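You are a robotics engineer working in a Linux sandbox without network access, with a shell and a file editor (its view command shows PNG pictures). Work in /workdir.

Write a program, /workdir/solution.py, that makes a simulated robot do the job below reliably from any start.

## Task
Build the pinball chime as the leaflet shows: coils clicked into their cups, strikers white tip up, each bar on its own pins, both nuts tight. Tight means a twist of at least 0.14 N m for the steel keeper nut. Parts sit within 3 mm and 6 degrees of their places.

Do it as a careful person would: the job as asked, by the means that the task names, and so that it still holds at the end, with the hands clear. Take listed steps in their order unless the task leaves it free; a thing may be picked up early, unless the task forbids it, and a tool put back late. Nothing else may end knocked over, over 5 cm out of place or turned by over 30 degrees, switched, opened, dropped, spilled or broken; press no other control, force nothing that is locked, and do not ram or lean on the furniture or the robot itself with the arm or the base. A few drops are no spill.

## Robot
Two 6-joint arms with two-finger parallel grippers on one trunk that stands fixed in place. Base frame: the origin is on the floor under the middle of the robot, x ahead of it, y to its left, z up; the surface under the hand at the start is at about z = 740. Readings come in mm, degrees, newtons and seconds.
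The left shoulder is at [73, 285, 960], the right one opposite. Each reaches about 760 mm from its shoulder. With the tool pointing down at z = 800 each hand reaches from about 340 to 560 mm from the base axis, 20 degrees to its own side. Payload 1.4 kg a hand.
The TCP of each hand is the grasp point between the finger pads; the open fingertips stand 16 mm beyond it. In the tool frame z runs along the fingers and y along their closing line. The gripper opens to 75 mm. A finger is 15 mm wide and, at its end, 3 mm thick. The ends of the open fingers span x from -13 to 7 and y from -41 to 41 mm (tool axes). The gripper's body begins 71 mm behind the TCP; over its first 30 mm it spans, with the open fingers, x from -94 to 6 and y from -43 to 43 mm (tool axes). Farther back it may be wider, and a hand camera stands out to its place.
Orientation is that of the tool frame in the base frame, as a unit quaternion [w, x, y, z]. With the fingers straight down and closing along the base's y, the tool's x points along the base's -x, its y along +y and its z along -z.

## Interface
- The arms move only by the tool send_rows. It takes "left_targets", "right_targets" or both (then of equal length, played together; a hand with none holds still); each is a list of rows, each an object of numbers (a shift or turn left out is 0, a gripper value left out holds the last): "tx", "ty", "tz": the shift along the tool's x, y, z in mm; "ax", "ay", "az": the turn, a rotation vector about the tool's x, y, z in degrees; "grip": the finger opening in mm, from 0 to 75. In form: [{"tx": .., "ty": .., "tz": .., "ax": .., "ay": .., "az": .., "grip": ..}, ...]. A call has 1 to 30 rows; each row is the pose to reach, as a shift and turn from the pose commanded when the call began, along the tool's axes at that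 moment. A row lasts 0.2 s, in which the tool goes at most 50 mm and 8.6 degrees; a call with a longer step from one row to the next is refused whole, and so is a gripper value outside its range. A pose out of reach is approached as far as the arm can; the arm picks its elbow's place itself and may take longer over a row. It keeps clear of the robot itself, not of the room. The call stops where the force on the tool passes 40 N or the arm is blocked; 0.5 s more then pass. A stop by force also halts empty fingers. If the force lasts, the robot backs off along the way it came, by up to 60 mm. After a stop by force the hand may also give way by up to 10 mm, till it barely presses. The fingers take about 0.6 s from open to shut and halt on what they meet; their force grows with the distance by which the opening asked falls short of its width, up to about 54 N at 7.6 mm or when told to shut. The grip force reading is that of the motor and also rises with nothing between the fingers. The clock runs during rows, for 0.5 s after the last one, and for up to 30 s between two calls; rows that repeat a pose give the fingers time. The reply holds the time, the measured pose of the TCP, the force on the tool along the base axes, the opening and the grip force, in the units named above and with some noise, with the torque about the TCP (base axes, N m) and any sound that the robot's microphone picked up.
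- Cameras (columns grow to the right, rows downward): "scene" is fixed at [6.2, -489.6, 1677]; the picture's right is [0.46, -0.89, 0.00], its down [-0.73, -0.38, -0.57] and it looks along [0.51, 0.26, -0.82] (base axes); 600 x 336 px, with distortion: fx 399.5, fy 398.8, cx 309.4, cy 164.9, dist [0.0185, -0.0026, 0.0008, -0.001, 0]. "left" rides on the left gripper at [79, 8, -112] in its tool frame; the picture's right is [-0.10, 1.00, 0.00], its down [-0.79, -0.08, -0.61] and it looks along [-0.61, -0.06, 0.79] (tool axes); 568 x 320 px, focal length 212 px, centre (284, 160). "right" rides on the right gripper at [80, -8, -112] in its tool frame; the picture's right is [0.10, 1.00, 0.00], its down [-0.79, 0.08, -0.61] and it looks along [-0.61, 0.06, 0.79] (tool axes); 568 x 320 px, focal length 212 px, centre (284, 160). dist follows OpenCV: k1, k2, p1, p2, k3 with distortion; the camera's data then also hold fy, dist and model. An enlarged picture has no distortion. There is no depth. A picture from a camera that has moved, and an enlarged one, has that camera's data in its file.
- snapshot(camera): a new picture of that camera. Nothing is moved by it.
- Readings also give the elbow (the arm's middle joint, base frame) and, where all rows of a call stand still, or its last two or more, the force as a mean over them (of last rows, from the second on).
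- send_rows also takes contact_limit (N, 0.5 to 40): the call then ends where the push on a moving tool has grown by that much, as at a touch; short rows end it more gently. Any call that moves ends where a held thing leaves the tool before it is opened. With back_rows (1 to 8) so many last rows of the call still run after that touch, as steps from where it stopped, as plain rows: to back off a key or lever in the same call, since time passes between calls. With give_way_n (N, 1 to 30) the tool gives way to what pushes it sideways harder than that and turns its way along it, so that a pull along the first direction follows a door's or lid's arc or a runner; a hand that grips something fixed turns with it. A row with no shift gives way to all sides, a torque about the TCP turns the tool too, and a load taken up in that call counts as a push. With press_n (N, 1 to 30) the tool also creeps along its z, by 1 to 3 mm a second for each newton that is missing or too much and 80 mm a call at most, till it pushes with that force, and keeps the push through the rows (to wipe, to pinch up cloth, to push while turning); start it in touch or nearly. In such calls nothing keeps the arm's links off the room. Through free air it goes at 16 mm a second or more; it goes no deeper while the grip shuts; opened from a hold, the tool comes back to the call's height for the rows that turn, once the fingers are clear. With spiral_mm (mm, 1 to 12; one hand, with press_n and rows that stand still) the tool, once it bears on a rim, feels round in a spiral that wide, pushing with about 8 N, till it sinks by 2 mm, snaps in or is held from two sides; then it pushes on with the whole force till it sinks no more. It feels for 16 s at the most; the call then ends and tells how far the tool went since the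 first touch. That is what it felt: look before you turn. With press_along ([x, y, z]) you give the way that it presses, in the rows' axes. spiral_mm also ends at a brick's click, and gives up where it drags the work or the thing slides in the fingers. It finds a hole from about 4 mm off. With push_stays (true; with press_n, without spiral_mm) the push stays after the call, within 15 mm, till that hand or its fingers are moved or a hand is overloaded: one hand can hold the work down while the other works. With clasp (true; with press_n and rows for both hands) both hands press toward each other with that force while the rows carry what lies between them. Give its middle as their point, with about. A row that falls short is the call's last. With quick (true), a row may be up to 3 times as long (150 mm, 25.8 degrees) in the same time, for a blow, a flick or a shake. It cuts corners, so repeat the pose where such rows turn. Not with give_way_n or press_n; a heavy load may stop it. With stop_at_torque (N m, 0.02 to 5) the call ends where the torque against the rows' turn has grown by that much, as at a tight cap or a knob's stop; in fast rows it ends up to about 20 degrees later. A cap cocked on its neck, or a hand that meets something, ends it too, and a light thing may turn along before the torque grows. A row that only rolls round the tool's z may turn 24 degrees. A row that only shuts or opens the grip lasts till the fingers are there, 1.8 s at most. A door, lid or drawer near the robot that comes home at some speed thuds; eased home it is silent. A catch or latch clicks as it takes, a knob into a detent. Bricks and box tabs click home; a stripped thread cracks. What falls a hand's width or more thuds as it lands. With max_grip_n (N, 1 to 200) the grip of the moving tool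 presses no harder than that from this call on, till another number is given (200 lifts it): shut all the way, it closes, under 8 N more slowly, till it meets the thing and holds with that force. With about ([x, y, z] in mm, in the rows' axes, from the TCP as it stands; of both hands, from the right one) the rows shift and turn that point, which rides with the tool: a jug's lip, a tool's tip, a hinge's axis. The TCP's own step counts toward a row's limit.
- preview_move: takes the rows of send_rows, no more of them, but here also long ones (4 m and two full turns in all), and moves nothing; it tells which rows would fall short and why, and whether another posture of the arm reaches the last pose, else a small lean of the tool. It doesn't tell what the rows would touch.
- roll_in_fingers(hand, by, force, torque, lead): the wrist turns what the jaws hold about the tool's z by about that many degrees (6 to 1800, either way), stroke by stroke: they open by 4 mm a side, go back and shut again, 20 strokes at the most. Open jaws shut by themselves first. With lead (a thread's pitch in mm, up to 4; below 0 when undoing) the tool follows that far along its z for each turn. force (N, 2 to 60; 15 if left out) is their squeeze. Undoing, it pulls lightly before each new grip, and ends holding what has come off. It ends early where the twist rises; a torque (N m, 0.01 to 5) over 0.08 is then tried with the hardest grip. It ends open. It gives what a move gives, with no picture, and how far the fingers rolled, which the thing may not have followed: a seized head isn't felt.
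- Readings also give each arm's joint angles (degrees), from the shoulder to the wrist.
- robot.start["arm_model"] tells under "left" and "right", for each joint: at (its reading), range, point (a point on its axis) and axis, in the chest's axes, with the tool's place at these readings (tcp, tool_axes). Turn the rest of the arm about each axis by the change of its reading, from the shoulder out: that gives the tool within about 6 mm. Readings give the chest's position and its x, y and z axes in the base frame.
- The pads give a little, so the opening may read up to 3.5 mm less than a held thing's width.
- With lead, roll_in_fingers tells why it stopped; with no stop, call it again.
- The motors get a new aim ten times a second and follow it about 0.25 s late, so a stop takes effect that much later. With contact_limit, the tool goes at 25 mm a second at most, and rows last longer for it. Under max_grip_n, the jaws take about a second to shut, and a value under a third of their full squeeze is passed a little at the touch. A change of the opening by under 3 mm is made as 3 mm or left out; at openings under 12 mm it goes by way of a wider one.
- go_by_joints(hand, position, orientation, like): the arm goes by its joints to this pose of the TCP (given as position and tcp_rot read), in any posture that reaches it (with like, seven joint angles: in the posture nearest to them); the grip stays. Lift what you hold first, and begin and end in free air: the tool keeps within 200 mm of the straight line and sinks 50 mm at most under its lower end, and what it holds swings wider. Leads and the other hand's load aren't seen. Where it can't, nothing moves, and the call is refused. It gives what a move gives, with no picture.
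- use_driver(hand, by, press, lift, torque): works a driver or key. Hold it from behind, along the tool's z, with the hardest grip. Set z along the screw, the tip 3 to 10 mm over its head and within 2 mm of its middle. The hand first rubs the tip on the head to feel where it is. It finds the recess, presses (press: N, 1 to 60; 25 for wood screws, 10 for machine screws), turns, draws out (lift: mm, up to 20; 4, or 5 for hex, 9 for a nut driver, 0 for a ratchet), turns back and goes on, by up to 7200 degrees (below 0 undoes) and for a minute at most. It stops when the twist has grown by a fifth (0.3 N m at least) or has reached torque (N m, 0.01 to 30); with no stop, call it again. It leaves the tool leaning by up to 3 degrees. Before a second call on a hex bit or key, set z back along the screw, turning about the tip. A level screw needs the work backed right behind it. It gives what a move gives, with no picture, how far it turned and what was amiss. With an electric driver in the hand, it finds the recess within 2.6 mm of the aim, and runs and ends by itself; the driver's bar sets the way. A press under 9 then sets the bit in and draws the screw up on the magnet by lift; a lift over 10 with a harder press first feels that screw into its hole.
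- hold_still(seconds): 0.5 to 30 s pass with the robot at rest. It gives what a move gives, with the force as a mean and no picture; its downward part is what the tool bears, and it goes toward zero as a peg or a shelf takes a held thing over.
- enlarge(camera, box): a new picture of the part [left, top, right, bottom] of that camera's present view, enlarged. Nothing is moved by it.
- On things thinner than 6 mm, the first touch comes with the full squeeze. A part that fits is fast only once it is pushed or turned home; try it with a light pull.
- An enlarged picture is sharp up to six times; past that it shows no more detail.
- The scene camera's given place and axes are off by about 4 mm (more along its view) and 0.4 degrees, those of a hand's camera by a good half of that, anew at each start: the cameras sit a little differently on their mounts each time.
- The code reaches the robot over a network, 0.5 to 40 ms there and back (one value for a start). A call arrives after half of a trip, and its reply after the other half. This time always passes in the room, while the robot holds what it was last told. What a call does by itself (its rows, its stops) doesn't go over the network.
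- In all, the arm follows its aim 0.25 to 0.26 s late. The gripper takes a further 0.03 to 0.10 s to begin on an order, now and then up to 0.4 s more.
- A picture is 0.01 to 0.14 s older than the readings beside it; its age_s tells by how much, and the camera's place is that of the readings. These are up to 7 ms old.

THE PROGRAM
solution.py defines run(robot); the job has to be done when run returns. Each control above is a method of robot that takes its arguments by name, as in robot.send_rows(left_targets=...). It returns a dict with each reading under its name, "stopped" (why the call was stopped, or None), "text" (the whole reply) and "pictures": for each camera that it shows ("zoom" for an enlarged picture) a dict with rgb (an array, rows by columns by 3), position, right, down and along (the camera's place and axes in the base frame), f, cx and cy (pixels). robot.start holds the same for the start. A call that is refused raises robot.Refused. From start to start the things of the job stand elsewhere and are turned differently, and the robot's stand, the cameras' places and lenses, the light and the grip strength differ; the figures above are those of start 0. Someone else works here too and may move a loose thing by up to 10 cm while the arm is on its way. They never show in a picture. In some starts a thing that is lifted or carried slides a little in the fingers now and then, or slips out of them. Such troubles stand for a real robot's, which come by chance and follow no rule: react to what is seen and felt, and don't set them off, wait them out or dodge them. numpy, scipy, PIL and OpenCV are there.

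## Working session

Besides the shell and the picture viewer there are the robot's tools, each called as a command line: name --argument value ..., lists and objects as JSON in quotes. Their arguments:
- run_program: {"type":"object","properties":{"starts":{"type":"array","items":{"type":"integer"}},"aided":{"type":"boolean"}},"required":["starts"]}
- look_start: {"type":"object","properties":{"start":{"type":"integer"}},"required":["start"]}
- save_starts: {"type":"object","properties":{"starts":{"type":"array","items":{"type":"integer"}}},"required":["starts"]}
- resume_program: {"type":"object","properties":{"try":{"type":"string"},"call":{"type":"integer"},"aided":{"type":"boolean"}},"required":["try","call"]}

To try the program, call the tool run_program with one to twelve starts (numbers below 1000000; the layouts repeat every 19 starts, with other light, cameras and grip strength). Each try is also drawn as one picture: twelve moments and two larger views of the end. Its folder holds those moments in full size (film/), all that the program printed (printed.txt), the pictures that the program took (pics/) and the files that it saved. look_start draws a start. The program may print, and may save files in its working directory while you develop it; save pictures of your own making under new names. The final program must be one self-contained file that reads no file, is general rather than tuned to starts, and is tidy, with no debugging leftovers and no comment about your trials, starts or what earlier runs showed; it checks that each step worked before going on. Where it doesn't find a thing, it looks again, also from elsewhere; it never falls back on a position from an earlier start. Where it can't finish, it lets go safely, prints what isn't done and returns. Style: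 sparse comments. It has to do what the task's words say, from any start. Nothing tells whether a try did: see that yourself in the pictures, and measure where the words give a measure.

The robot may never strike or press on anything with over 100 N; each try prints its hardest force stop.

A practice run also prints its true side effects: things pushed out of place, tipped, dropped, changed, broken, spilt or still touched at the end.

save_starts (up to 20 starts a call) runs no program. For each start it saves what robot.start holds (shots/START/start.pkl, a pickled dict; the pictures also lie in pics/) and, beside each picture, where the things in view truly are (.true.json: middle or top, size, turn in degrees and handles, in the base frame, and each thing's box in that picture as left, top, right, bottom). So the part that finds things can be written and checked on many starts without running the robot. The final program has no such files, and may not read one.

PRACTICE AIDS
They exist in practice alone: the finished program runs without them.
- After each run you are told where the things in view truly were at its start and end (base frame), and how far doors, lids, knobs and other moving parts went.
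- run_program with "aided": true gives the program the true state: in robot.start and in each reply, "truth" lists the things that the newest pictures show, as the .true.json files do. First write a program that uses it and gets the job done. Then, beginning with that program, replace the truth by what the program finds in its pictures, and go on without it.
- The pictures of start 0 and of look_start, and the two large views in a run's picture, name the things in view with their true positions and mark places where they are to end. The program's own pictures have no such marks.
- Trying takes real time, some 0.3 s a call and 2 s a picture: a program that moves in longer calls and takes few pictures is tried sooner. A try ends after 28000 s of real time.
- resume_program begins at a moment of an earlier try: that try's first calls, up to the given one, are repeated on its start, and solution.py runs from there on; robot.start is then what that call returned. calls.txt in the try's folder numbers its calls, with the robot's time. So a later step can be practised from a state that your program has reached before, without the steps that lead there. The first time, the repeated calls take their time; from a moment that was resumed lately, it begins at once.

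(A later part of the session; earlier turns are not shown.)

```bash
cd /workdir && cat src/c_parts.py src/d_arm.py
```

```text
# ---------------------------------------------------------------- the parts (mm; origins at their feet)

TABLE = 740.0
PLATE, RING, GROMMET, PIN_TOP, SHOULDER, STUD_TOP = 6.0, 12.6, 66.2, 80.0, 72.7, 87.5
BLOCK_TOP, RAILS = 21.0, 14.0
BACK_ROW, STUD_X, NUT_SEAT = 40.0, 100.0, SHOULDER + 5
TIGHT = 0.14  # N m
# Per note: its place across the frame, the length of its bar and the span of the bar's holes.
NOTES = {"long": (-56.0, 170.0, 94.0), "medium": (0.0, 150.0, 83.0), "short": (56.0, 130.0, 72.0)}


def frame_shape():
    s = Shape()
    s.box(0, 0, 0, PLATE, 230, 140)
    s.outline(0, 0, PLATE, 230, 140, 7, RED, FAR, 4)
    s.outline(0, 0, PLATE, 230, 140, 7, ANY, NEAR, 4)
    for x, _, span in NOTES.values():
        s.circle(x, BACK_ROW - span / 2, RING, 19.48, LIGHT)
        s.circle(x, BACK_ROW - span / 2, RING, 16.26, LIGHT, hole=True)
        s.rod(x, BACK_ROW - span / 2, PLATE, RING - 0.5, 16)
        s.outline(x + 18.05, -61.94, PLATE, 20.34, 8.28, 0.5, LIGHT)
        for y in (BACK_ROW - span, BACK_ROW):
            s.rod(x, y, PLATE, GROMMET - 2.8, 4.5)
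            s.wall(x, y, 22, GROMMET - 3, 4.5, ANY, weight=0.5)
            s.rod(x, y, GROMMET - 2.84, GROMMET, 6.78)
            s.circle(x, y, GROMMET, 6.78, RED, FAR)
            s.circle(x, y, GROMMET - 2.84, 6.78, RED, NEAR)
            s.rod(x, y, GROMMET, PIN_TOP - 0.7, 2.5)
            s.wall(x, y, GROMMET, PIN_TOP - 1.5, 2.54, ANY, 6)
            s.circle(x, y, PIN_TOP - 0.94, 2.51, ANY, FAR)
    for x in (-STUD_X, STUD_X):
        s.rod(x, BACK_ROW, PLATE, SHOULDER, 6)
        s.wall(x, BACK_ROW, 22, SHOULDER, 6.0, ANY, 8)
        s.circle(x, BACK_ROW, SHOULDER, 6.0, ANY)
        s.rod(x, BACK_ROW, SHOULDER, STUD_TOP - 0.7, 2.4)
        s.wall(x, BACK_ROW, SHOULDER, STUD_TOP - 1.5, 2.42, ANY, 8)
        s.circle(x, BACK_ROW, STUD_TOP - 0.93, 2.5, ANY, FAR)
    return s


def block_shape():
    s = Shape()
    s.box(0, 0, 0, BLOCK_TOP, 190, 200)
    s.outline(0, 0, BLOCK_TOP, 190, 200, 6, YELLOW, FAR, 4)
    s.outline(0, 0, BLOCK_TOP, 190, 200, 6, ANY, NEAR, 4)
    s.outline(0, 0, 1, 190, 200, 6, YELLOW, NEAR, 6)
    return s


def coil_shape():
    s = Shape()
    s.rod(0, 0, 0, 37, 15.45)
    s.rod(0, 0, 37, 39.8, 15.9)
    s.circle(0, 0, 39.7, 15.98, ANY, FAR)
    s.circle(0, 0, 39.7, 5.7, LIGHT, hole=True)
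    s.circle(0, 0, 37.0, 15.98, LIGHT, NEAR)
    s.wall(0, 0, 6, 34, 15.53, YELLOW, 12)
    s.circle(0, 0, 35.0, 15.53, (0, 1, -0.5), NEAR)
    s.circle(0, 0, 5.0, 15.53, (0, -1, 0.5), NEAR)
    return s


def striker_shape():
    s = Shape()
    s.rod(0, 0, 0, 53, 5.4)
    s.wall(0, 0, 2, 47, 5.48, ANY, 24)
    s.wall(0, 0, 48.2, 52.3, 5.46, ANY, 5)
    s.circle(0, 0, 47.7, 5.46, ANY, NEAR)
    s.circle(0, 0, 55.8, 3.08, ANY)
    s.circle(0, 0, 0.7, 5.48, ANY, NEAR)
    return s


def nut_shape():
    s = Shape()
    s.rod(0, 0, 0, 4.1, 6.4)
    s.rod(0, 0, 4.4, 13.7, 9.2)
    s.circle(0, 0, 14, 9.17, ANY)
    s.circle(0, 0, 14, 2.7, ANY, hole=True, weight=1.5)
    s.wall(0, 0, 5, 12.5, 9.97, ANY, 6, 0.5)
    s.circle(0, 0, 4.2, 9.57, ANY, NEAR, weight=0.5)
    s.wall(0, 0, 0.6, 3.6, 6.5, ANY, 4)
    s.circle(0, 0, 0, 6.5, ANY, NEAR)
    return s


def bar_shape(length, span):
    s = Shape()
    s.box(0, 0, 0, 4, 31.6, length - 2)
    s.outline(0, 0, 4, 32, length, 4, ANY, step=4)
    s.outline(0, 0, 0, 32, length, 4, ANY, NEAR, step=6, weight=0.5)
    s.marks[np.abs(s.marks[:, 7]) > 0.9, 13] *= 3
    for y in (-span / 2, span / 2):
        s.circle(0, y, 4, 2.98, LIGHT, hole=True, n=24)
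    return s


def strip_shape():
    s = Shape()
    s.box(0, 0, 0, 5, 222, 19.6)
    s.outline(0, 0, 5, 224, 20, 4, RED, FAR, 4)
    s.outline(0, 0, 0, 224, 20, 4, RED, NEAR, 4)
    for x, r in ((-STUD_X, 2.95), (-56, 3.46), (0, 3.46), (56, 3.46), (STUD_X, 2.95)):
        s.circle(x, 0, 5, r, RED, hole=True, n=20)
    return s


def finger_shape(width):
    """The fingers' outlines as a hand camera sees them, in tool axes."""
    s = Shape()
    for k in (-1, 1):
        for a, b, out, step in (((7.7, 2.25, 8.5), (7.7, 5.55, -9.5), (0, k, 0), 1.5),
                                ((7.9, 7.07, -16.5), (7.9, 20.9, -49.5), (0, k, 0), 3),
                                ((7.7, 1.0, 11.5), (7.7, 1.6, 11.5), UP, 0.05),
                                ((-17.4, 0, 0.5), (-26.5, 0, -14.5), (0, -k, 0), 2),
                                ((-26.5, 0, -14.5), (-39.5, 0, -34.5), (0, -k, 0), 3)):
            a, b = ((x, k * (width / 2 + u), z) for x, u, z in (a, b))
            s.line(a, b, out, DARK, step=step)
    return s


def hand_pieces(width):
    """Convex pieces of the fingers, then of the gripper's body and camera, in tool axes."""
    tip = [(8, 0, 12.5), (8, 2.5, 12.5), (5, 0, 16), (-7, 0, 16), (-7, 3, 16), (5, 3, 16)]
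    knee = [(8, 0, -12), (8, 6.5, -12), (-26, 0, -12), (-26, 6.5, -12)]
    flare = [(8, 0, -45), (8, 20, -45), (-50, 0, -45), (-50, 20, -45)]
    root = [(8, 0, -71), (8, 26, -71), (8, 25, -56), (-94, 0, -71), (-94, 26, -71), (-94, 26, -60), (-94, 0, -60)]
    pieces = [np.array([(x, k * (width / 2 + u), z) for x, u, z in a + b], float)
              for k in (-1, 1) for a, b in ((tip, knee), (knee, flare), (flare, root))]
    for xs, ys, zs in (((-94, 6), (-43, 43), (-101, -63)), ((-90, -2), (-50, 50), (-200, -80)),
                       ((62, 100), (-24, 24), (-136, -98))):
        pieces.append(np.array([(x, y, z) for x in xs for y in ys for z in zs], float))
    return pieces


# ---------------------------------------------------------------- the arms

class Failed(Exception):
    pass


class Hopeless(Failed):
    """Trying again would not help."""


class Lost(Failed):
    """A thing is not where it was thought to be."""

    def __init__(self, thing):
        super().__init__(f"the {thing.name} was lost from sight")
        self.thing = thing


class Chain:
    """Kinematics of one arm."""
    JOINTS = [0, 1, 3, 4, 5, 6]

    def __init__(self, model, chest):
        self.zero, self.range, points, axes = (np.array(model[k], float)[self.JOINTS]
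                                               for k in ("at", "range", "point", "axis"))
        self.points, self.axes = points + chest, unit(axes)
        U, _, V = np.linalg.svd(np.array(model["tool_axes"], float).T)
        self.tool = pose(np.array(model["tcp"]) + chest, U @ V)
        self.base = self.points[0]

    def forward(self, q):
        """The tool's pose and its Jacobian (base axes, per degree)."""
        R, t, axes, points = np.eye(3), np.zeros(3), np.zeros((6, 3)), np.zeros((6, 3))
        for i in range(6):
            axes[i], points[i] = R @ self.axes[i], R @ self.points[i] + t
            R = R @ rot(self.axes[i] * (q[i] - self.zero[i]))
            t = points[i] - R @ self.points[i]
        T = pose(t, R) @ self.tool
        return T, np.vstack([np.radians(np.cross(axes, T[:3, 3] - points)).T, axes.T])

    def inverse(self, T):
        """Joint angles for a tool pose, or None; they are not held to the joints' ranges."""
        way = bearing(T[:3, 3] - self.base)
        q = np.array([way * self.axes[0, 2], 40, 70, 50, 90, 0])
        start, J = self.forward(q)
        q[5] = wrap(heading_of(T) - heading_of(start)) * np.sign(J[5, 5])
        scale = np.array([1, 1, 1, 4, 4, 4.0])
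        for _ in range(30):
            now, J = self.forward(q)
            e = np.r_[T[:3, 3] - now[:3, 3], np.degrees(cv2.Rodrigues(T[:3, :3] @ now[:3, :3].T)[0][:, 0])] * scale
            if np.abs(e).max() < 0.05:
                return q
            J = J * scale[:, None]
            d = np.linalg.solve(J.T @ J + 0.01 * np.eye(6), J.T @ e)
            q = q + d * min(1, 25 / np.abs(d).max())
            q[2] = max(q[2], 18)
        return None

    def room(self, q):
        """Degrees left to the nearest joint limit, or to a nearly straight elbow."""
        if q is None:
            return -99.0
        return float(min((q - self.range[:, 0]).min(), (self.range[:, 1] - q).min(), q[2] - 24))


class Arm:
    """One arm. Poses are true ones: the readings corrected by joint errors learnt from the camera."""
    STIFFNESS = np.array([80, 80, 80, 10.5, 10.5, 10.5])  # N m a radian

    def __init__(self, robot, side, state):
        self.robot, self.side, self.state = robot, side, state
        self.chain = Chain(robot.start["arm_model"][side], np.array(robot.start["chest position"], float))
        self.lens = Picture(robot.start["pictures"][side])
        self.mount = inv(self.read) @ self.lens.pose
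        self.tip = inv(self.mount)[:3, 3]
        self.errors = np.zeros(6)
        self.doubt = np.diag([1.0, 1.5, 1.5, 2.0, 2.0, 2.5, 6.0, 6.0, 1.0]) ** 2
        self.anchor, self.anchor_place, self.heard = None, None, ""
        self.load, self.held = None, None
        self.aim, self.lag = self.read, np.eye(4)

    def reading(self, name):
        return self.state[f"{self.side}_{name}"]

    @property
    def read(self):
        w, x, y, z = self.reading("tcp_rot")
        return pose(self.reading("position"), Rotation.from_quat([x, y, z, w]).as_matrix())

    @property
    def joints(self):
        return np.array(self.reading("joint angles"), float)[Chain.JOINTS]

    @property
    def width(self):
        return float(self.reading("grip_width"))

    @property
    def wrench(self):
        return np.r_[self.reading("wrist_force"), self.reading("torque")]

    @property
    def tool(self):
        q = self.joints
        return self.chain.forward(q + self.errors)[0] @ inv(self.chain.forward(q)[0]) @ self.read

    @property
    def camera(self):
        return self.tool @ self.mount

    def room(self, T):
        q = self.chain.inverse(T)
        return -99.0 if q is None else min(self.chain.room(q - self.errors), q[2] - 22)

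    def as_read(self, T):
        """What the readings will be with the tool at T."""
        q = self.chain.inverse(T)
        q = self.joints if q is None else q - self.errors
        return self.chain.forward(q)[0] @ inv(self.chain.forward(q + self.errors)[0]) @ T

    def take(self, reply):
        self.state.update({k: v for k, v in reply.items() if k != "pictures"})
        self.heard += " ".join(line for line in reply["text"].splitlines() if line.startswith("heard"))
        return reply

    def send(self, steps, grip=None, **options):
        rows = [dict(zip(("tx", "ty", "tz", "ax", "ay", "az"), map(float, d))) for d in steps]
        if grip is not None:
            for row in rows:
                row["grip"] = float(np.clip(grip, 0, 75))
        reply = self.take(self.robot.send_rows(**{self.side + "_targets": rows}, **options))
        done = not reply["stopped"] and "out of reach" not in reply["text"]
        self.aim = nudge(self.aim, steps[-1]) if done else self.read
        if self.load and self.width < self.load.width / 2:
            raise Lost(self.load)
        return done

    def line(self, start, goal, step, turn=7.0):
        """A straight way for the TCP, on which the hand turns as it would if each joint turned evenly."""
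        a, b, d = self.chain.inverse(start), self.chain.inverse(goal), gap(start, goal)

        def at(s):
            T = nudge(start, s * d)
            if a is not None and b is not None and s < 0.999:
                T[:3, :3] = self.chain.forward(a + s * (b - a))[0][:3, :3]
            return T

        swing = sum(norm(gap(at(s), at(s + 0.25))[3:]) for s in (0, 0.25, 0.5, 0.75))
        n = int(np.ceil(max(norm(d[:3]) / step, swing / turn, 1e-3) * 1.1))
        speeds = [1] * n if step < 8 or n < 2 else [0.4, 0.8] + [1] * (n - 2) + [0.75, 0.45, 0.15]
        return [at(s) for s in np.cumsum(speeds) / sum(speeds)]

    def steer(self, path, grip=None, **options):
        """Leads the aim on through poses (as read); says whether it got to the end."""
        rows = []
        for A, B in zip([self.aim] + path, path):
            d = gap(A, B)
            n = int(max(norm(d[:3]) / 45, norm(d[3:]) / 8.3)) + 1
            rows += [nudge(A, d * (k + 1) / n) for k in range(n)]
        while rows:
            steps = np.array([gap(self.aim, T) for T in rows[:30]])
            far = np.linalg.norm(np.diff(steps[:, 3:], axis=0), axis=1) > 8.5
            n = 1 + int(np.argmax(np.r_[far, True]))
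            if not self.send(steps[:n], grip, **options):
                return False
            rows = rows[n:]
        return True

    def move(self, goal, step=35.0, grip=None, **options):
        return self.steer(self.line(self.aim, self.as_read(goal) @ self.lag, step), grip, **options)

    def lift(self, by, step=4.0):
        return self.steer(self.line(self.aim, raised(self.aim, by), step))

    def ramp(self, low, high, wrist, grip, step):
        """Comes down with each joint turning its usual way, so that friction always leaves the same lag."""
        way = np.where(low >= high, 1, -1)
        way[[0, 4, 5]] = 1
        slack = way * np.array([0.4, 0.35, 0.35, wrist, wrist, wrist])
        path = [self.chain.forward(low + (high - low) * s - slack * max(0, 1.5 * s - 0.5))[0]
                for s in np.linspace(1, 0, 7)]
        done = self.steer(self.line(self.aim, path[0], step) + path + path[-1:], grip)
        self.lag = inv(self.read) @ self.aim
        return done

    def approach(self, goal, grip=None, step=16.0):
        low, high = (self.chain.inverse(raised(self.as_read(goal) @ self.lag, dz)) for dz in (0, 12))
        return self.move(goal, 8, grip) if low is None or high is None else self.ramp(low, high, 1.2, grip, step)

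    def trim(self, point, shift, grip=None):
        """Shifts a point of the hand with the wrist joints at rest, which is more exact."""
        q = self.chain.inverse(self.aim)
        if q is None:
            return self.steer([pose(shift) @ self.aim], grip)
        local = apply(inv(self.tool), point)
        place = lambda joints: apply(self.chain.forward(joints + self.errors)[0], local)
        J = np.array([place(q + 0.1 * e) - place(q) for e in np.eye(6)[:3]]).T / 0.1
        low, high = (q + np.r_[np.linalg.solve(J.T @ J + 0.05 * np.eye(3), J.T @ d), 0, 0, 0] for d in (shift, shift + 10 * UP))
        return self.ramp(low, high, 0, grip, 16)

    def pushing(self, point, forces, slant=0.0):
        """Aims at which a blocked point of the hand pushes down with these forces.

        The joints are so soft that an aim straight below the hand would push it far outward.
        """
        q, way = self.joints, slant * unit((point - self.chain.base) * (1, 1, 0)) - UP
        T, J = self.chain.forward(q)
        torques = np.r_[np.degrees(way), np.cross(point - self.tool[:3, 3], way)] @ J / 1000
        return [self.chain.forward(q + force * np.degrees(torques / self.STIFFNESS))[0] @ inv(T) @ self.aim
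                for force in forces]

    def jaws(self, width, force=None):
        options = {} if force is None else {"max_grip_n": force}
        return self.send([np.zeros(6)] * (2 if width > self.width else 4), width, **options)

    def wait(self, seconds=0.5):
        return self.take(self.robot.hold_still(seconds=seconds))

    def picture(self, box=None):
        """A picture, taken once the arm has stopped swaying."""
        for _ in range(3):
            picture = Picture(self.robot.snapshot(camera=self.side)["pictures"][self.side] if box is None else
                              self.robot.enlarge(camera=self.side, box=[int(v + 0.5) for v in box])["pictures"]["zoom"])
            if norm(apply(picture.pose, self.tip) - self.read[:3, 3]) < 0.9:
                break
            self.wait()
        return picture

    def look(self, *details, wide=False):
        """A view with one enlarged picture for each set of points (base frame)."""
        pictures, size = [], self.lens.size.astype(float)
        for points in details:
            X = apply(inv(self.camera), points)
            uv = np.clip(self.lens.project(X[X[:, 2] > 10]), 0, size)
            if not len(uv):
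                continue
            span = size * np.clip((np.ptp(uv, axis=0) + 12).dot(np.diag(1 / size)).max(), 1 / 5.5, 1)
            if span[0] > 0.85 * size[0]:
                wide = True
                continue
            corner = np.clip((uv.min(0) + uv.max(0) - span) / 2, 0, size - span)
            pictures.append(self.picture((*corner, *(corner + span))))
        if wide or not pictures:
            pictures.append(self.picture())
        return View(pictures, self.veil())

    def look_round(self):
        w, h = self.lens.size
        zooms = [self.picture((x * w, y * h, (x + 0.38) * w, (y + 0.38) * h)) for x in (0, 0.31, 0.62) for y in (0, 0.35)]
        return View(zooms + self.look().pictures, self.veil())

    def veil(self):
        """Outlines of the hand in its own camera's picture."""
        veil = []
        for piece in hand_pieces(self.width)[:-1]:
            X = apply(inv(self.mount), piece)
            u = X[:, :2] / np.maximum(X[:, 2:], 5)
            u = (u[:, None] + 0.007 * np.array([(1, 1), (1, -1), (-1, 1), (-1, -1)])).reshape(-1, 2)
            veil.append(u[ConvexHull(u).vertices])
        return veil

    def find_mount(self):
        """Measures where the camera sits, from its picture of the open fingers."""
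        shape = finger_shape(self.width)
        tips = [apply(self.tool, shape.marks[shape.marks[:, 1] * k > 0, :3]) for k in (-1, 1)]
        view = View(self.look(*tips, wide=True).pictures)
        fit = Fit(View(view.pictures[:1]), shape, inv(self.mount), (3, 3, 3, 0.01, 0.01, 0.01), 6)
        fit = Fit(view, shape, fit.T, (2, 2, 2, 0.01, 0.01, 0.01), 1.5)
        good = fit.score > 0.6 and norm(gap(inv(self.mount), fit.T)[:3]) < 12
        if good:
            self.mount = inv(fit.T)
        return good

    def learn(self, thing, fit):
        """Kalman step on the joint errors, from a sighting of a thing that stands level."""
        if self.anchor is not thing:
            self.anchor, self.anchor_place = thing, np.r_[thing.T[:2, 3], yaw_of(thing.T)]
            self.doubt[6:], self.doubt[:, 6:] = 0, 0
            self.doubt[6:, 6:] = np.diag([8.0, 8.0, 1.5]) ** 2
        self.doubt += np.diag([0.05] * 6 + [0.2, 0.2, 0.05]) ** 2
        q, read = self.joints, self.read

        def mismatch(x):
            tool = self.chain.forward(q + x[:6])[0] @ inv(self.chain.forward(q)[0]) @ read
            return gap(tool @ self.mount @ fit.T, flat(x[6], x[7], thing.level, x[8]))

        x = np.r_[self.errors, self.anchor_place]
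        r = mismatch(x)
        H = np.array([mismatch(x + 0.1 * e) - r for e in np.eye(9)]).T / 0.1
        noise = np.linalg.inv(fit.info + 1e-4 * np.eye(6)) + np.diag([1, 1, 1, 0.25, 0.25, 0.25]) ** 2
        if r @ np.linalg.solve(H @ self.doubt @ H.T + noise, r) > 25:
            self.doubt[6:, 6:] += np.diag([200.0, 200.0, 40.0]) ** 2
        S = H @ self.doubt @ H.T + noise
        if r @ np.linalg.solve(S, r) > 60:
            return
        K = self.doubt @ H.T @ np.linalg.inv(S)
        x -= K @ r
        self.doubt -= K @ H @ self.doubt
        self.errors, self.anchor_place = x[:6], x[6:]
```

```bash
cd /workdir && cat src/e_things.py src/f_bench.py
```

```text
# ---------------------------------------------------------------- things and grasps

CLEAR = TABLE + STUD_TOP + 14


class Thing:
    """Something upright on the table. Its place is relative to its bed, if it stands on another thing."""

    def __init__(self, name, shape, level, period=360):
        self.name, self.own, self.level, self.period = name, shape, level, period
        self.levels = sorted({level, TABLE}, reverse=True)
        self.bed, self.place, self.riders = None, None, []

    @property
    def T(self):
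        return self.place if self.bed is None else self.bed.T @ self.place

    @T.setter
    def T(self, T):
        self.place = T if self.bed is None else inv(self.bed.T) @ T

    @property
    def shape(self):
        s = Shape().add(self.own, (0, 0, 0))
        for rider in self.riders:
            s.add(rider.own, rider.place[:3, 3], 0.3)
        return s

    def set_on(self, bed, place):
        if self.bed:
            self.bed.riders.remove(self)
        self.bed, self.place = bed, place
        if bed:
            bed.riders.append(self)


class Part(Thing):
    """A part to be fitted; round ones have no period.

    It is pinched across width, pinch[0] above its foot and pinch[1] beyond the TCP,
    with the hand heading along way (own axes).
    """

    def __init__(self, kind, name, shape, level, width, pinch, force, way=None, shifts=(0,), ends=((0, 0, 0),)):
        super().__init__(name, shape, level, 0 if way is None else 180)
        self.ends, self.drop = np.array(ends, float), 10.0 if kind == "striker" else 0.0
        cube = np.array([(x, y, z) for x in (-18, 18) for y in (-18, 18) for z in (0, 5)])
        self.spots = [shape.corners()] if way is None else [end + cube for end in self.ends]
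        self.kind, self.width, self.pinch, self.force = kind, width, pinch, force
        self.way, self.shifts = way or 0, shifts

    def hold(self, tilt, shift):
        """The tool's pose in the part's axes."""
        T = flat(0, 0, 0, self.way) @ pose((shift, 0, self.pinch[0]), downward(0, tilt)) @ pose((0, 0, -self.pinch[1]))
        return raised(T, 1 - apply(T, hand_pieces(0)[0])[:, 2].min()) if self.lies_flat else T

    @property
    def lies_flat(self):
        return bool(self.period) and self.level == TABLE and self.bed is None


class Hand:
    """The room that the hand takes up between two openings."""

    def __init__(self, narrow, wide):
        pieces = [np.vstack(pair) for pair in zip(hand_pieces(narrow), hand_pieces(wide))]
        self.points = np.vstack(pieces)
        faces = [np.unique(ConvexHull(piece).equations.round(5), axis=0) for piece in pieces]
        self.faces, self.firsts = np.vstack(faces), np.cumsum([0] + [len(f) for f in faces[:-1]])

    def clearance(self, T, cloud):
        P = apply(inv(T), cloud)
        P = P[(P[:, 2] < 40) & (np.abs(P[:, 1]) < 90) & (np.abs(P[:, 0]) < 125)]
        apart = np.maximum.reduceat(P @ self.faces[:, :3].T + self.faces[:, 3], self.firsts, 1)
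        return float(min(apart.min(initial=30), apply(T, self.points)[:, 2].min() - TABLE + 3))


def stance(arm, part, hold, site, hand, cloud, rise):
    """The best turn about its own axis for a part held so at site: a merit (0 to 1 if it will do) and the turn."""
    way = bearing(site[:3, 3] - arm.chain.base)
    level = heading_of(site @ hold)
    if part.kind == "nut":
        away = cloud - site[:3, 3]
        cloud = cloud[(np.hypot(away[:, 0], away[:, 1]) > 25) | (away[:, 2] > 2)]
    spins = (0, 180) if part.period else wrap(way + np.array([0, -10, 10, -20, 20, -30, 30, -45, 45, -60, 60]) - level)
    best = -9.0, 0.0
    for spin in spins:
        T = site @ flat(0, 0, 0, spin) @ hold
        cost = abs(wrap(heading_of(T) - way)) / 600
        merit = min((hand.clearance(T, cloud) - 2) / 6, 1 - cost)
        if merit > best[0]:
            merit = min(merit, (arm.room(T) - 2) / 12)
        if merit > best[0]:
            merit = min(merit, (arm.room(raised(T, rise)) + 2) / 10)
        if merit > best[0]:
            best = merit, spin
    return best


# ---------------------------------------------------------------- finding things

class Bench:
    """The two arms, and where everything is."""

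    def __init__(self, robot):
        state = {k: v for k, v in robot.start.items() if k != "pictures"}
        self.arms = [Arm(robot, side, state) for side in ("left", "right")]
        self.frame = Thing("frame", frame_shape(), TABLE)
        self.block = Thing("parts block", block_shape(), TABLE)
        on_block, on_rest = TABLE + BLOCK_TOP, TABLE + RAILS
        self.coils = [Part("coil", "coil", coil_shape(), on_block, 31, (27, 2), 60) for _ in NOTES]
        self.strikers = [Part("striker", "striker", striker_shape(), TABLE + 5, 11, (46, 8), 30) for _ in NOTES]
        self.nuts = [Part("nut", "nut", nut_shape(), on_block, 20, (9.5, 12), 25) for _ in range(2)]
        self.bars = {note: Part("bar", note + " bar", bar_shape(length, span), on_rest, 32, (2, 8), 40, 90, (0, -15),
                                ((0, -span / 2, 0), (0, span / 2, 0)))
                     for note, (_, length, span) in NOTES.items()}
        self.strip = Part("strip", "keeper strip", strip_shape(), on_rest, 20, (2.5, 10), 40, 0, (0, -28, 28, -78),
                          ((-STUD_X, 0, 0), (STUD_X, 0, 0)))
        for k in range(3):
            self.coils[k].set_on(self.block, flat(64 * (k - 1), 68, BLOCK_TOP))
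            self.strikers[k].set_on(self.block, flat(62 * (k - 1), 0, 5))
        for nut, x in zip(self.nuts, (-35, 35)):
            nut.set_on(self.block, flat(x, -65, BLOCK_TOP))
        self.things = [self.frame, self.block, self.strip, *self.bars.values(),
                       *self.coils, *self.strikers, *self.nuts]
        self.busy, self.trained, self.taken = None, [], None

    def standing(self):
        held = [arm.load for arm in self.arms]
        return [t for t in self.things if t not in held and (t.bed or t).place is not None]

    def cloud(self, but):
        return np.vstack([apply(t.T, t.own.cloud()) for t in self.standing() if t is not but])

    def screen(self, arm, view, thing):
        """Tells the view what may hide a thing."""
        back = inv(arm.camera)
        view.solids = [(t.own, back @ t.T) for t in self.standing() if t is not thing and t.bed is not thing]
        if arm.load not in (None, thing):
            view.solids.append((arm.load.own, inv(arm.mount) @ arm.held))

    def match(self, arm, view, thing, T, slack):
        """Fits a standing thing that is within slack of T."""
        loose = 1 if arm in self.trained else 4
        if isinstance(thing, Part):
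            lean = 0.5 * loose if thing.period else 0.3
            sigma = (slack, slack, loose * (0.4 if thing.bed is self.block else 2), lean, lean, slack / 2 if thing.period else 0.01)
        else:
            sigma = (slack + 4 * loose,) * 3 + (loose, loose, 3)
        fit = Fit(view, thing.shape, inv(arm.camera) @ T, sigma, slack)
        enough = fit.count > (50 if thing.period else 12)
        fit.good = enough and fit.score > 0.55
        return fit

    def scan(self, arm, view, thing, centre, reach, yaws):
        """Fits of a thing at its likeliest places round centre, the best first."""
        cell = 1.5 if not thing.period else 2.0 if reach < 50 else 3.0 if isinstance(thing, Part) else 4.0
        found = seek(view, arm.camera, thing.shape, np.r_[centre[:2], thing.level], reach, yaws, cell, 6)
        others = [t.T[:2, 3] for t in self.standing() if t.name == thing.name and t is not thing]
        fits = [self.match(arm, view, thing, T, 4 * cell) for T in found]
        for fit in fits:
            fit.good &= all(norm((arm.camera @ fit.T)[:2, 3] - other) > 15 for other in others)
        return sorted(fits, key=lambda fit: -fit.good - fit.score)

    def note(self, arm, thing, fit):
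        if thing.period and thing.bed is None:
            if thing.place is None:
                thing.T = arm.camera @ fit.T
            arm.learn(thing, fit)
        thing.T = arm.camera @ fit.T

    def sight(self, arm, view, thing):
        """Updates a thing's pose from a view; it may have been moved."""
        self.screen(arm, view, thing)
        if thing.bed is self.block:
            thing.place = flat(*thing.place[:2, 3], thing.level - TABLE, yaw_of(thing.place))
        fit = self.match(arm, view, thing, thing.T, 4)
        if fit.score < 0.7 or not fit.good:
            fit = max(fit, self.match(arm, view, thing, thing.T, 10), key=lambda f: f.good + f.score)
        if fit.score < 0.7 or not fit.good:
            turns = yaw_of(thing.T) + (np.arange(-6, 7, 2) if thing.period else np.zeros(1))
            again = self.scan(arm, view, thing, thing.T[:3, 3], 24, turns)[0]
            fit = max(fit, again, key=lambda f: f.good + f.score)
        if fit.good:
            self.note(arm, thing, fit)
        return fit.good

    def on_block(self, T):
        return self.block.place is not None and (np.abs((inv(self.block.T) @ T)[:2, 3]) < (95, 100)).all()

    def discover(self, arm, things, centre, reach):
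        """Searches all that the hand camera sees; gives the places where something shows only in part."""
        view, hints = arm.look_round(), []
        for thing in things:
            self.screen(arm, view, thing)
            fits = []
            for thing.level in thing.levels:
                for fit in self.scan(arm, view, thing, centre, reach, np.arange(0, thing.period or 1, 4)):
                    fit.level, fit.place = thing.level, arm.camera @ fit.T
                    if fit.good and (thing.period or self.on_block(fit.place) == (thing.level > TABLE)):
                        fits.append(fit)
            if isinstance(thing, Part):
                sure = [fit for fit in fits if fit.whole > 0.58]
            else:
                sure = [fit for fit in fits if fit.score > 0.66 and fit.whole > 0.3]
            if sure:
                fit = max(sure, key=lambda fit: fit.whole)
                thing.level = fit.level
                thing.set_on(self.block if not thing.period and fit.level > TABLE else None, None)
                self.note(arm, thing, fit)
            else:
                hints += [fit.place[:3, 3] for fit in fits[:1] if fit.score > 0.65]
        return hints

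    # ------------------------------------------------------------ getting about

    def home(self, arm):
        return pose((280, 0.93 * arm.chain.base[1], 980), downward(0, 0))

    def over(self, arm, T):
        """T, raised till the hand and its load clear everything."""
        points = np.vstack(hand_pieces(arm.width) + ([apply(arm.held, arm.load.own.corners())] if arm.load else []))
        return raised(T, max(0.0, CLEAR - apply(T, points)[:, 2].min()))

    def clear(self, arm, step=15.0):
        rise = self.over(arm, arm.tool)[2, 3] - arm.tool[2, 3]
        if rise > 3:
            arm.lift(rise, step)

    def travel(self, arm, goal, grip=None, exact=False):
        if self.busy not in (None, arm):
            self.park(self.busy)
        self.busy = arm
        self.clear(arm)
        for extra in (0, 30, 60):
            target = raised(self.over(arm, goal), extra)
            if arm.approach(target, grip, 35) if exact else arm.move(target, grip=grip):
                return
            if norm(gap(arm.tool, target)[:3]) < 25:
                return
            arm.lift(30, 10)
        raise Failed("the way is blocked")

    def park(self, arm):
        self.busy = None
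        self.travel(arm, self.home(arm))
        self.busy = None

    def viewpoint(self, arm, point, height, swing=0.0):
        """A pose in reach from which the camera sees a point, clear of the fingers."""
        way = bearing(point - arm.chain.base)
        for tilt in (0, 10, 20, 30, 40):
            R = downward(way + swing, tilt)
            eye, ray = R @ arm.mount[:3, 3], R @ (-0.3, 0, 1)
            ahead = eye - ray * (height + eye[2]) / ray[2]
            for short in (0, 30) if tilt < 40 else range(0, 400, 40):
                T = pose((*(point - ahead - short * rot((0, 0, way))[:, 0])[:2], TABLE + height), R)
                if arm.room(T) > 5:
                    return T
        return self.home(arm)

    def train(self, arm):
        """Learns an arm's joint errors from views of the frame."""
        if arm in self.trained:
            return
        for height, swing in ((190, 0), (150, -35), (150, 35), (130, 0)):
            self.travel(arm, self.viewpoint(arm, self.frame.T[:3, 3], height, swing), 75)
            view = arm.look(apply(self.frame.T, self.frame.own.corners()), wide=True)
            self.screen(arm, view, self.frame)
            fit = self.scan(arm, view, self.frame, self.frame.T[:3, 3], 140, yaw_of(self.frame.T) + np.arange(-32, 33, 4))[0]
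            if fit.good:
                self.note(arm, self.frame, fit)
        self.trained.append(arm)

    def search(self, things, points):
        """Looks from above one point after another, and from nearer where something half shows."""
        points, tried = list(points), []
        while missing := [thing for thing in things if thing.place is None]:
            points = [p for p in points if all(norm(p[:2] - q[:2]) > 45 for q in tried)]
            if not points or len(tried) > 24:
                raise Hopeless(f"the {missing[0].name} was not found")
            tried.append(points[0])
            arm = min(self.arms, key=lambda a: norm(points[0] - a.chain.base))
            height, reach = (250, 260) if missing[0].period else (170, 170)
            self.travel(arm, self.viewpoint(arm, points[0], height), 0)
            points = self.discover(arm, missing, points[0], reach) + points

    def survey(self):
        for arm in self.arms:
            self.park(arm)
            if not any(arm.find_mount() for _ in range(3)):
                print(f"The {arm.side} camera is used with its given place.")
        table = [np.array([x, y, TABLE]) for x in (480, 330, 650) for y in (0, -250, 250, -480, 450)]
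        for arm in self.arms[::-1]:
            if self.frame.place is None:
                table = self.discover(arm, [self.frame], table[0], 420) + table
        self.search([self.frame], table)
        for arm in self.arms:
            self.train(arm)
        beside = apply(self.frame.T, [(250, 30, 0), (-200, -130, 0), (-320, 0, 0)])
        self.search([self.block], [beside[0]] + table)
        self.search([self.strip, *self.bars.values()], [*beside[1:]] + table)
        self.taken = self.cloud(None)

    def find_again(self, thing):
        """Searches round the place where a thing was last known."""
        last = thing.T[:3, 3]
        ring = [last + rot((0, 0, a))[:, 0] * r for r in (90, 190) for a in (0, 180, 90, 270)]
        if thing.bed is self.block:
            self.find_again(self.block)
            last = thing.T[:3, 3]
        thing.set_on(None, None)
        self.search([thing], [last] + ring)
```

```bash
cd /workdir && cat src/g_job.py
```

```text
# ---------------------------------------------------------------- picking and placing

class Builder(Bench):
    GAPE = 14.0

    def __init__(self, robot):
        super().__init__(robot)
        self.fitted, self.todo = [], [step[0] for step in self.steps()]

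    def rise(self, site):
        return CLEAR - site[2, 3]

    def plan(self, parts, site):
        """The arm, part and hold that do best at both ends of the way to site."""
        best = -9.0, None
        for part in parts:
            hand, cloud = Hand(part.width, part.width + self.GAPE), self.cloud(part)
            for arm in self.arms:
                for tilt in range(0, 51, 4):
                    for shift in part.shifts:
                        hold, cost = part.hold(tilt, shift), tilt / 100 + abs(shift) / 200
                        merit = 1.0
                        for T in (raised(site, part.drop), part.T):
                            if merit > 0 and merit - cost + 1 > best[0]:
                                merit = min(merit, stance(arm, part, hold, T, hand, cloud, self.rise(T))[0])
                        if merit > 0 and merit - cost + 1 > best[0]:
                            best = merit - cost + 1, (arm, part, hold)
        return best[1]

    def see_part(self, arm, part):
        points = apply(part.T, part.own.corners())
        view = arm.look(points, wide=True) if part.bed is None else \
            arm.look(points, apply(part.bed.T, part.bed.own.corners()))
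        if part.bed:
            self.sight(arm, view, part.bed)
        return self.sight(arm, view, part)

    def reach(self, arm, part, hold):
        """Sets the open fingers round a part; hold is in the part's axes."""
        self.travel(arm, raised(part.T @ hold, 60), 60, exact=True)
        top = part.own.corners()[:, 2].max() - part.pinch[0] + 16 - part.pinch[1]
        pinch = np.array([0, 0, part.pinch[1]])
        for k in range(6):
            if not self.see_part(arm, part):
                raise Lost(part)
            goal = raised(part.T @ hold, 0 if k else top + 10)
            point = apply(arm.tool, pinch)
            shift, turn = apply(goal, pinch) - point, norm(gap(goal, arm.tool)[3:])
            if k > 1 and norm(shift) < 1.0 + 0.2 * k and turn < 2:
                return
            if k < 2 or turn >= 2:
                arm.approach(goal, part.width + self.GAPE)
            else:
                arm.trim(point, 0.8 * shift)

    def pick(self, arm, part, hold):
        hand = Hand(part.width, part.width + self.GAPE)
        spin = flat(0, 0, 0, stance(arm, part, hold, part.T, hand, self.cloud(part), self.rise(part.T))[1])
        self.reach(arm, part, spin @ hold)
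        if part.lies_flat:
            arm.steer(arm.pushing(part.T[:3, 3], (0.5, 1, 1.5, 1.5)))
        arm.jaws(0, part.force)
        if abs(arm.width - part.width + 1) > 3.5:
            arm.jaws(part.width + 2 * self.GAPE)
            raise Lost(part)
        self.see_part(arm, part)
        arm.load, arm.held = part, inv(arm.tool) @ part.T @ spin
        part.set_on(None, None)
        arm.lift(28, 6)

    def see_load(self, arm, view):
        """Measures how the load sits in the fingers."""
        part = arm.load
        self.screen(arm, view, part)
        start, pivot = inv(arm.mount) @ arm.held, apply(inv(arm.held), (0, 0, part.pinch[1]))
        spin = 1.0 if part.period else 0.01
        fit = Fit(view, part.own, start, (0.5, 0.5, 0.5, 0.7, 0.7, 0.7 * spin), 1.5, pivot)
        wide = Fit(view, part.own, start, (3, 3, 3, 5, 5, 3 * spin), 6, pivot)
        if wide.score > fit.score + 0.1:
            fit = wide
        if fit.score < 0.6:
            centre = pose((0, 0, part.pinch[1]))
            slid = [inv(arm.mount) @ centre @ pose((x, 0, z), rot((0, a, 0))) @ inv(centre) @ arm.held
                    for a in (0, -12, 12, -24, 24) for x in (0, -8, 8) for z in (0, 7)]
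            fits = [Fit(view, part.own, T, (5, 5, 5, 7, 7, 3 * spin), 6, pivot) for T in slid]
            fit = max([fit] + [f for f in fits if f.score > 0.65 and f.count > 0.6 * fit.count], key=lambda f: f.score)
        if fit.score > 0.5:
            arm.held = arm.mount @ fit.T
        return fit.score > 0.5

    def offset(self, arm, seat):
        """Looks, and gives the load's pose in the axes of its seat."""
        load, site = arm.tool @ arm.held, self.frame.T @ seat
        details = [np.vstack([apply(load, spot), apply(site, spot)]) for spot in arm.load.spots]
        view = arm.look(*details, apply(self.frame.T, self.frame.own.corners()))
        if not self.sight(arm, view, self.frame):
            raise Lost(self.frame)
        if not self.see_load(arm, view):
            raise Lost(arm.load)
        return inv(self.frame.T @ seat) @ arm.tool @ arm.held

    def miss(self, part, off):
        return float(np.hypot(*(apply(off, part.ends) - part.ends)[:, :2].T).max())

    def over_seat(self, arm, seat, height):
        return self.frame.T @ seat @ flat(0, 0, height) @ inv(arm.held)

    def carry(self, arm, seat, entry):
        """Takes the load to above its seat; gives the seat turned to suit the hand."""
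        part = arm.load
        hand, site = Hand(part.width, part.width + self.GAPE), raised(self.frame.T @ seat, part.drop)
        seat = seat @ flat(0, 0, 0, stance(arm, part, inv(arm.held), site, hand, self.cloud(part), self.rise(site))[1])
        self.travel(arm, self.over_seat(arm, seat, entry + 15), exact=True)
        self.offset(arm, seat)
        arm.approach(self.over_seat(arm, seat, entry + 13))
        self.offset(arm, seat)
        return seat

    def line_up(self, arm, seat, height):
        """Brings the load to a height over its seat, averaging out the scatter of the approaches."""
        part, off, gain = arm.load, None, 1.0
        for k in range(6):
            if off is None or lean_of(off) > 1.5 or self.miss(part, pose(R=off[:3, :3])) > 0.5:
                arm.approach(self.over_seat(arm, seat, height))
                gain = 0.9
            else:
                point = apply(arm.tool @ arm.held, (0, 0, 0))
                arm.trim(point, gain * (apply(self.frame.T @ seat, height * UP) - point))
                gain = 0.6
            off = self.offset(arm, seat)
            if self.miss(part, off) < 0.6 + 0.1 * k and lean_of(off) < 1.5:
                break
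        return off

    def insert(self, arm, seat, entry, stop):
        """Lowers the load past the height entry to the height stop."""
        part = arm.load
        for attempt in range(6):
            off = self.line_up(arm, seat, entry + 2.5)
            arm.lift(entry - 2 - off[2, 3], 2)
            off = self.offset(arm, seat)
            if apply(off, part.ends)[:, 2].max() > entry - 3 and self.miss(part, off) < 2:
                push = (5.0 if part.kind == "coil" else 2.5) + 0.5 * attempt
                path = arm.pushing((arm.tool @ arm.held)[:3, 3], push * np.array([0.2, 0.4, 0.6, 0.8, 1, 1, 1, 0.6, 0.3, 0]))
                arm.steer(path[:-3] + [raised(T, -4) for T in path[-3:]])
                off = self.offset(arm, seat)
            if apply(off, part.ends)[:, 2].max() < entry - 2.5 and self.miss(part, off) < 2:
                arm.lift(min(stop - off[2, 3], -0.5))
                return
        raise Failed(f"the {part.name} did not go in")

    def press(self, arm):
        """Pushes the load down till it snaps in."""
        arm.heard = ""
        for slant, most in ((0.25, 25), (0.5, 33)):
            rest, done = arm.aim, 0
            path = arm.pushing((arm.tool @ arm.held)[:3, 3], np.arange(1, most + 1), slant)
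            for upto in range(17, most + 1, 4):
                if not arm.steer(path[done + 1:upto:2] + [path[upto - 1]] * 2):
                    arm.aim, done = arm.read, 0
                    break
                done = upto
                if arm.heard:
                    break
            arm.steer(path[:done][::-3] + arm.line(path[0] if done else arm.aim, rest, 8))
            if arm.heard:
                return
        raise Failed(f"the {arm.load.name} did not snap in")

    def let_go(self, arm, seat):
        part = arm.load
        arm.load = None
        arm.jaws(part.width + self.GAPE)
        part.set_on(self.frame, seat)
        self.clear(arm, 8)

    def free_spots(self, part):
        """Poses on the bare table, among the things of the job, that leave room for a part and the fingers."""
        taken = np.vstack([self.taken, self.cloud(part)])[::3, :2]
        hull, near = ConvexHull(taken).equations, cKDTree(taken)
        outline, spots = part.own.cloud()[::5], []
        for x in range(240, 720, 20):
            for y in range(-560, 560, 20):
                way = np.mean([bearing((x, y) - arm.chain.base[:2]) for arm in self.arms])
                for turn in (0, -25, 25, -50, 50) if part.period else (0,):
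                    T = flat(x, y, TABLE, way + turn - part.way)
                    points = apply(T, outline)[:, :2]
                    if (points @ hull[:, :2].T + hull[:, 2]).max() < 45 and (room := near.query(points)[0].min()) > 18:
                        spots.append((min(room, 40) - abs(turn) / 10, T))
        return spots

    def put_down(self, arm, spot=None):
        part = arm.load
        self.clear(arm)
        if spot is None:
            spots = sorted(self.free_spots(part), key=lambda s: norm(s[1][:3, 3] - arm.tool[:3, 3]) / 10 - s[0])
            hand, cloud = Hand(part.width, part.width + self.GAPE), self.cloud(part)
            for _, T in spots[:200]:
                merit, spin = stance(arm, part, inv(arm.held), raised(T, 8), hand, cloud, self.rise(T) - 8)
                if merit > 0:
                    spot = T @ flat(0, 0, 0, spin)
                    break
            else:
                raise Failed(f"there is no room to put the {part.name} down")
        self.travel(arm, raised(spot, 40) @ inv(arm.held), exact=True)
        self.sight(arm, arm.look(apply(self.frame.T, self.frame.own.corners()), wide=True), self.frame)
        arm.approach(raised(spot, 14) @ inv(arm.held))
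        for _ in range(8):
            before = arm.tool[2, 3]
            arm.lift(-5, 2)
            if before - arm.tool[2, 3] < 1.5 and (arm.tool @ arm.held)[2, 3] < TABLE + 14:
                break
        self.release(arm)
        part.level = TABLE
        part.set_on(None, flat(*part.T[:2, 3], TABLE, yaw_of(part.T)))
        arm.jaws(part.width + self.GAPE)
        self.clear(arm, 8)

    def release(self, arm):
        part, arm.load = arm.load, None
        part.set_on(None, arm.tool @ arm.held)

    # ------------------------------------------------------------ the nuts

    def plan_strokes(self, nut):
        """The arm, tilt and first and last heading of the widest easy stroke round a nut."""
        hand, cloud = Hand(nut.width, nut.width + self.GAPE), self.cloud(nut)
        site = nut.T[:3, 3]
        cloud = cloud[np.hypot(*(cloud - site)[:, :2].T) > 25]
        best = 0.0, None
        for arm in self.arms:
            way = bearing(site - arm.chain.base)
            for tilt in range(0, 49, 6):
                def free(turn):
                    T = flat(*site, way + turn) @ nut.hold(tilt, 0)
                    return arm.room(raised(T, 12)) > 14 and hand.clearance(T, cloud) > 6
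                first, last = (side * next((a for a in range(0, 90, 10) if not free(side * (a + 10))), 90) for side in (1, -1))
                if free(0) and first - last + 50 - tilt > best[0] and first > last:
                    best = first - last + 50 - tilt, (arm, tilt, way + first, way + last)
        if best[1] is None:
            raise Hopeless("no hand can turn the nut")
        return best[1]

    def turned(self, arm, nut, angle):
        """The aim after the hand has gone round the nut's axis."""
        axis = pose(nut.T[:3, 3])
        return arm.as_read(axis @ flat(0, 0, 0, angle) @ inv(axis) @ arm.tool) @ inv(arm.read) @ arm.aim

    def stray(self, arm, nut):
        """Looks, and gives the shift that would centre the open fingers on a nut."""
        if not self.see_part(arm, nut):
            raise Lost(nut)
        middle = apply(self.frame.T, (*nut.place[:2, 3], NUT_SEAT + nut.pinch[0] + 1))
        return np.clip(middle - apply(arm.tool, nut.pinch[1] * UP), -4, 4)

    def twist(self, arm, nut):
        """The torque with which a nut resists being done up."""
        wrench = arm.wrench
        return wrench[5] + np.cross(arm.tool[:3, 3] - nut.T[:3, 3], wrench[:3])[2] / 1000

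    def wring(self, arm, nut, path, enough):
        """Goes along a path in steps till the twist is enough; gives the twist reached twice, and the steps taken."""
        twists, taken = [0.0, self.twist(arm, nut)], 0
        while taken < len(path) and sorted(twists)[-2] < enough:
            arm.steer(arm.line(arm.aim, path[taken], 4, 4) + [path[taken]] * 2)
            twists.append(self.twist(arm, nut))
            taken += 1
        return sorted(twists)[-2], taken

    def screw(self, nut):
        """Runs a nut down its stud and tightens it; gives the twist beyond the arm's own friction."""
        arm, tilt, first, last = self.plan_strokes(nut)
        self.reach(arm, nut, flat(0, 0, 0, first - yaw_of(nut.T)) @ nut.hold(tilt, 0))
        n = int(np.ceil((first - last) / 8))
        shares = np.r_[0, (np.arange(n) + 0.5) / n, 1]
        arc = [self.turned(arm, nut, s * (last - first)) for s in shares]
        shifts, idle, hard = np.array([-2 * UP, -2 * UP]), [0.05], [0.0]
        for _ in range(int(4500 / (first - last))):
            path = [pose((1 - s, s) @ shifts) @ T for s, T in zip(shares, arc)]
            friction, done = np.clip(np.median(idle), 0.04, 0.08), 1
            arm.steer([path[0]] * 2, 0, max_grip_n=200)
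            if max(hard) < TIGHT:
                free = arm.steer(path[1:], stop_at_torque=0.12)
                done = len(path) if free else 1 + int(np.argmin([norm(gap(arm.aim, T)[3:]) for T in path]))
                idle += [self.twist(arm, nut)] * free
            if done < len(path):
                twist, taken = self.wring(arm, nut, path[done:], friction + 1.5 * TIGHT)
                hard.append(twist - friction)
                done += taken
            arm.jaws(nut.width + self.GAPE)
            if max(hard) > 1.5 * TIGHT or sum(twist > TIGHT for twist in hard) > 3:
                break
            if done == len(path):
                shifts[1] += (0.6, 0.6, 0.35) * self.stray(arm, nut)
            arm.steer([raised(T, 4) for T in path[:done][::-1]] + [raised(path[0], 2), path[0]])
            shifts[0] += (0.6, 0.6, 0.35) * self.stray(arm, nut)
        self.clear(arm, 8)
        if not self.see_part(arm, nut):
            raise Lost(nut)
        if max(hard) < TIGHT or nut.place[2, 3] - NUT_SEAT > 2.5:
            raise Failed("the nut did not come down tight")
        return max(hard)

    # ------------------------------------------------------------ the job

    def steps(self):
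        """In the leaflet's order: name, parts that will do, seat, and heights of entry, letting go and rest."""
        cups = {note: (x, BACK_ROW - span / 2) for note, (x, _, span) in NOTES.items()}
        for note, at in cups.items():
            yield f"coil of the {note} bar", self.coils, flat(*at, PLATE), RING - PLATE, 2, 0
        for note, at in cups.items():
            yield f"striker of the {note} bar", self.strikers, flat(*at, PLATE), 40, 10, 0
        for note, at in cups.items():
            yield f"{note} bar", [self.bars[note]], flat(*at, GROMMET), PIN_TOP - GROMMET, 0, 0
        yield "keeper strip", [self.strip], flat(0, BACK_ROW, SHOULDER), STUD_TOP - SHOULDER, 0, 0
        for side, x in (("left", -STUD_X), ("right", STUD_X)):
            yield f"{side} nut", self.nuts, flat(x, BACK_ROW, NUT_SEAT), STUD_TOP - NUT_SEAT, 3.5, 4.4

    def fetch(self, parts, seat):
        """Takes one of the parts up, with a hand that can bring it to its seat."""
        plan = self.plan(parts, self.frame.T @ seat)
        if plan is None:
            raise Hopeless(f"no hand can take the {parts[0].name} to its place")
        self.pick(*plan)
        return plan[0]

    def place(self, arm, seat, entry, stop, rest):
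        part = arm.load
        seat = self.carry(arm, seat, entry)
        self.insert(arm, seat, entry, stop)
        if part.kind == "coil":
            self.press(arm)
        seat = raised(seat, rest)
        self.let_go(arm, seat)
        if not self.see_part(arm, part):
            self.travel(arm, self.viewpoint(arm, part.T[:3, 3], 170))
            if not self.see_part(arm, part):
                raise Lost(part)
        off = inv(seat) @ part.place
        if self.miss(part, off) > 2.5 or abs(off[2, 3]) > 2.8 or lean_of(off) > 5:
            raise Failed(f"the {part.name} does not sit in its place")
        part.place = seat
        return part

    def recover(self, thing):
        for arm in self.arms:
            if arm.load is thing and arm.width > thing.width / 2:
                return self.put_down(arm)
            if arm.load is thing:
                self.release(arm)
        self.find_again(thing)

    def persist(self, action):
        """Tries an action again and again, finding what has gone astray in between."""
        lost = None
        for tries_left in range(7, -1, -1):
            try:
                if lost:
                    thing, lost = lost, None
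                    self.recover(thing)
                return action()
            except Failed as why:
                if not tries_left or isinstance(why, Hopeless):
                    raise
                print(f"Trying again: {why}.")
                lost = why.thing if isinstance(why, Lost) else None

    def build(self):
        self.survey()
        for name, parts, seat, *heights in self.steps():
            def fit():
                arm = next((arm for arm in self.arms if arm.load), None)
                return self.place(arm or self.fetch([p for p in parts if p not in self.fitted], seat), seat, *heights)

            part = self.persist(fit)
            self.fitted.append(part)
            if part.kind == "nut":
                print(f"{name}: tightened with {self.persist(lambda: self.screw(part)):.2f} N m")
            self.todo.remove(name)

    def retire(self):
        for arm in self.arms:
            if arm.load:
                self.put_down(arm)
        if self.busy:
            self.park(self.busy)


def run(robot):
    builder = Builder(robot)
    for task in (builder.build, builder.retire):
        try:
            task()
        except (Failed, robot.Refused) as why:
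            print(f"Stopped: {why}.")
    print("Not done: " + ", ".join(builder.todo) if builder.todo else "The chime is built.")
```

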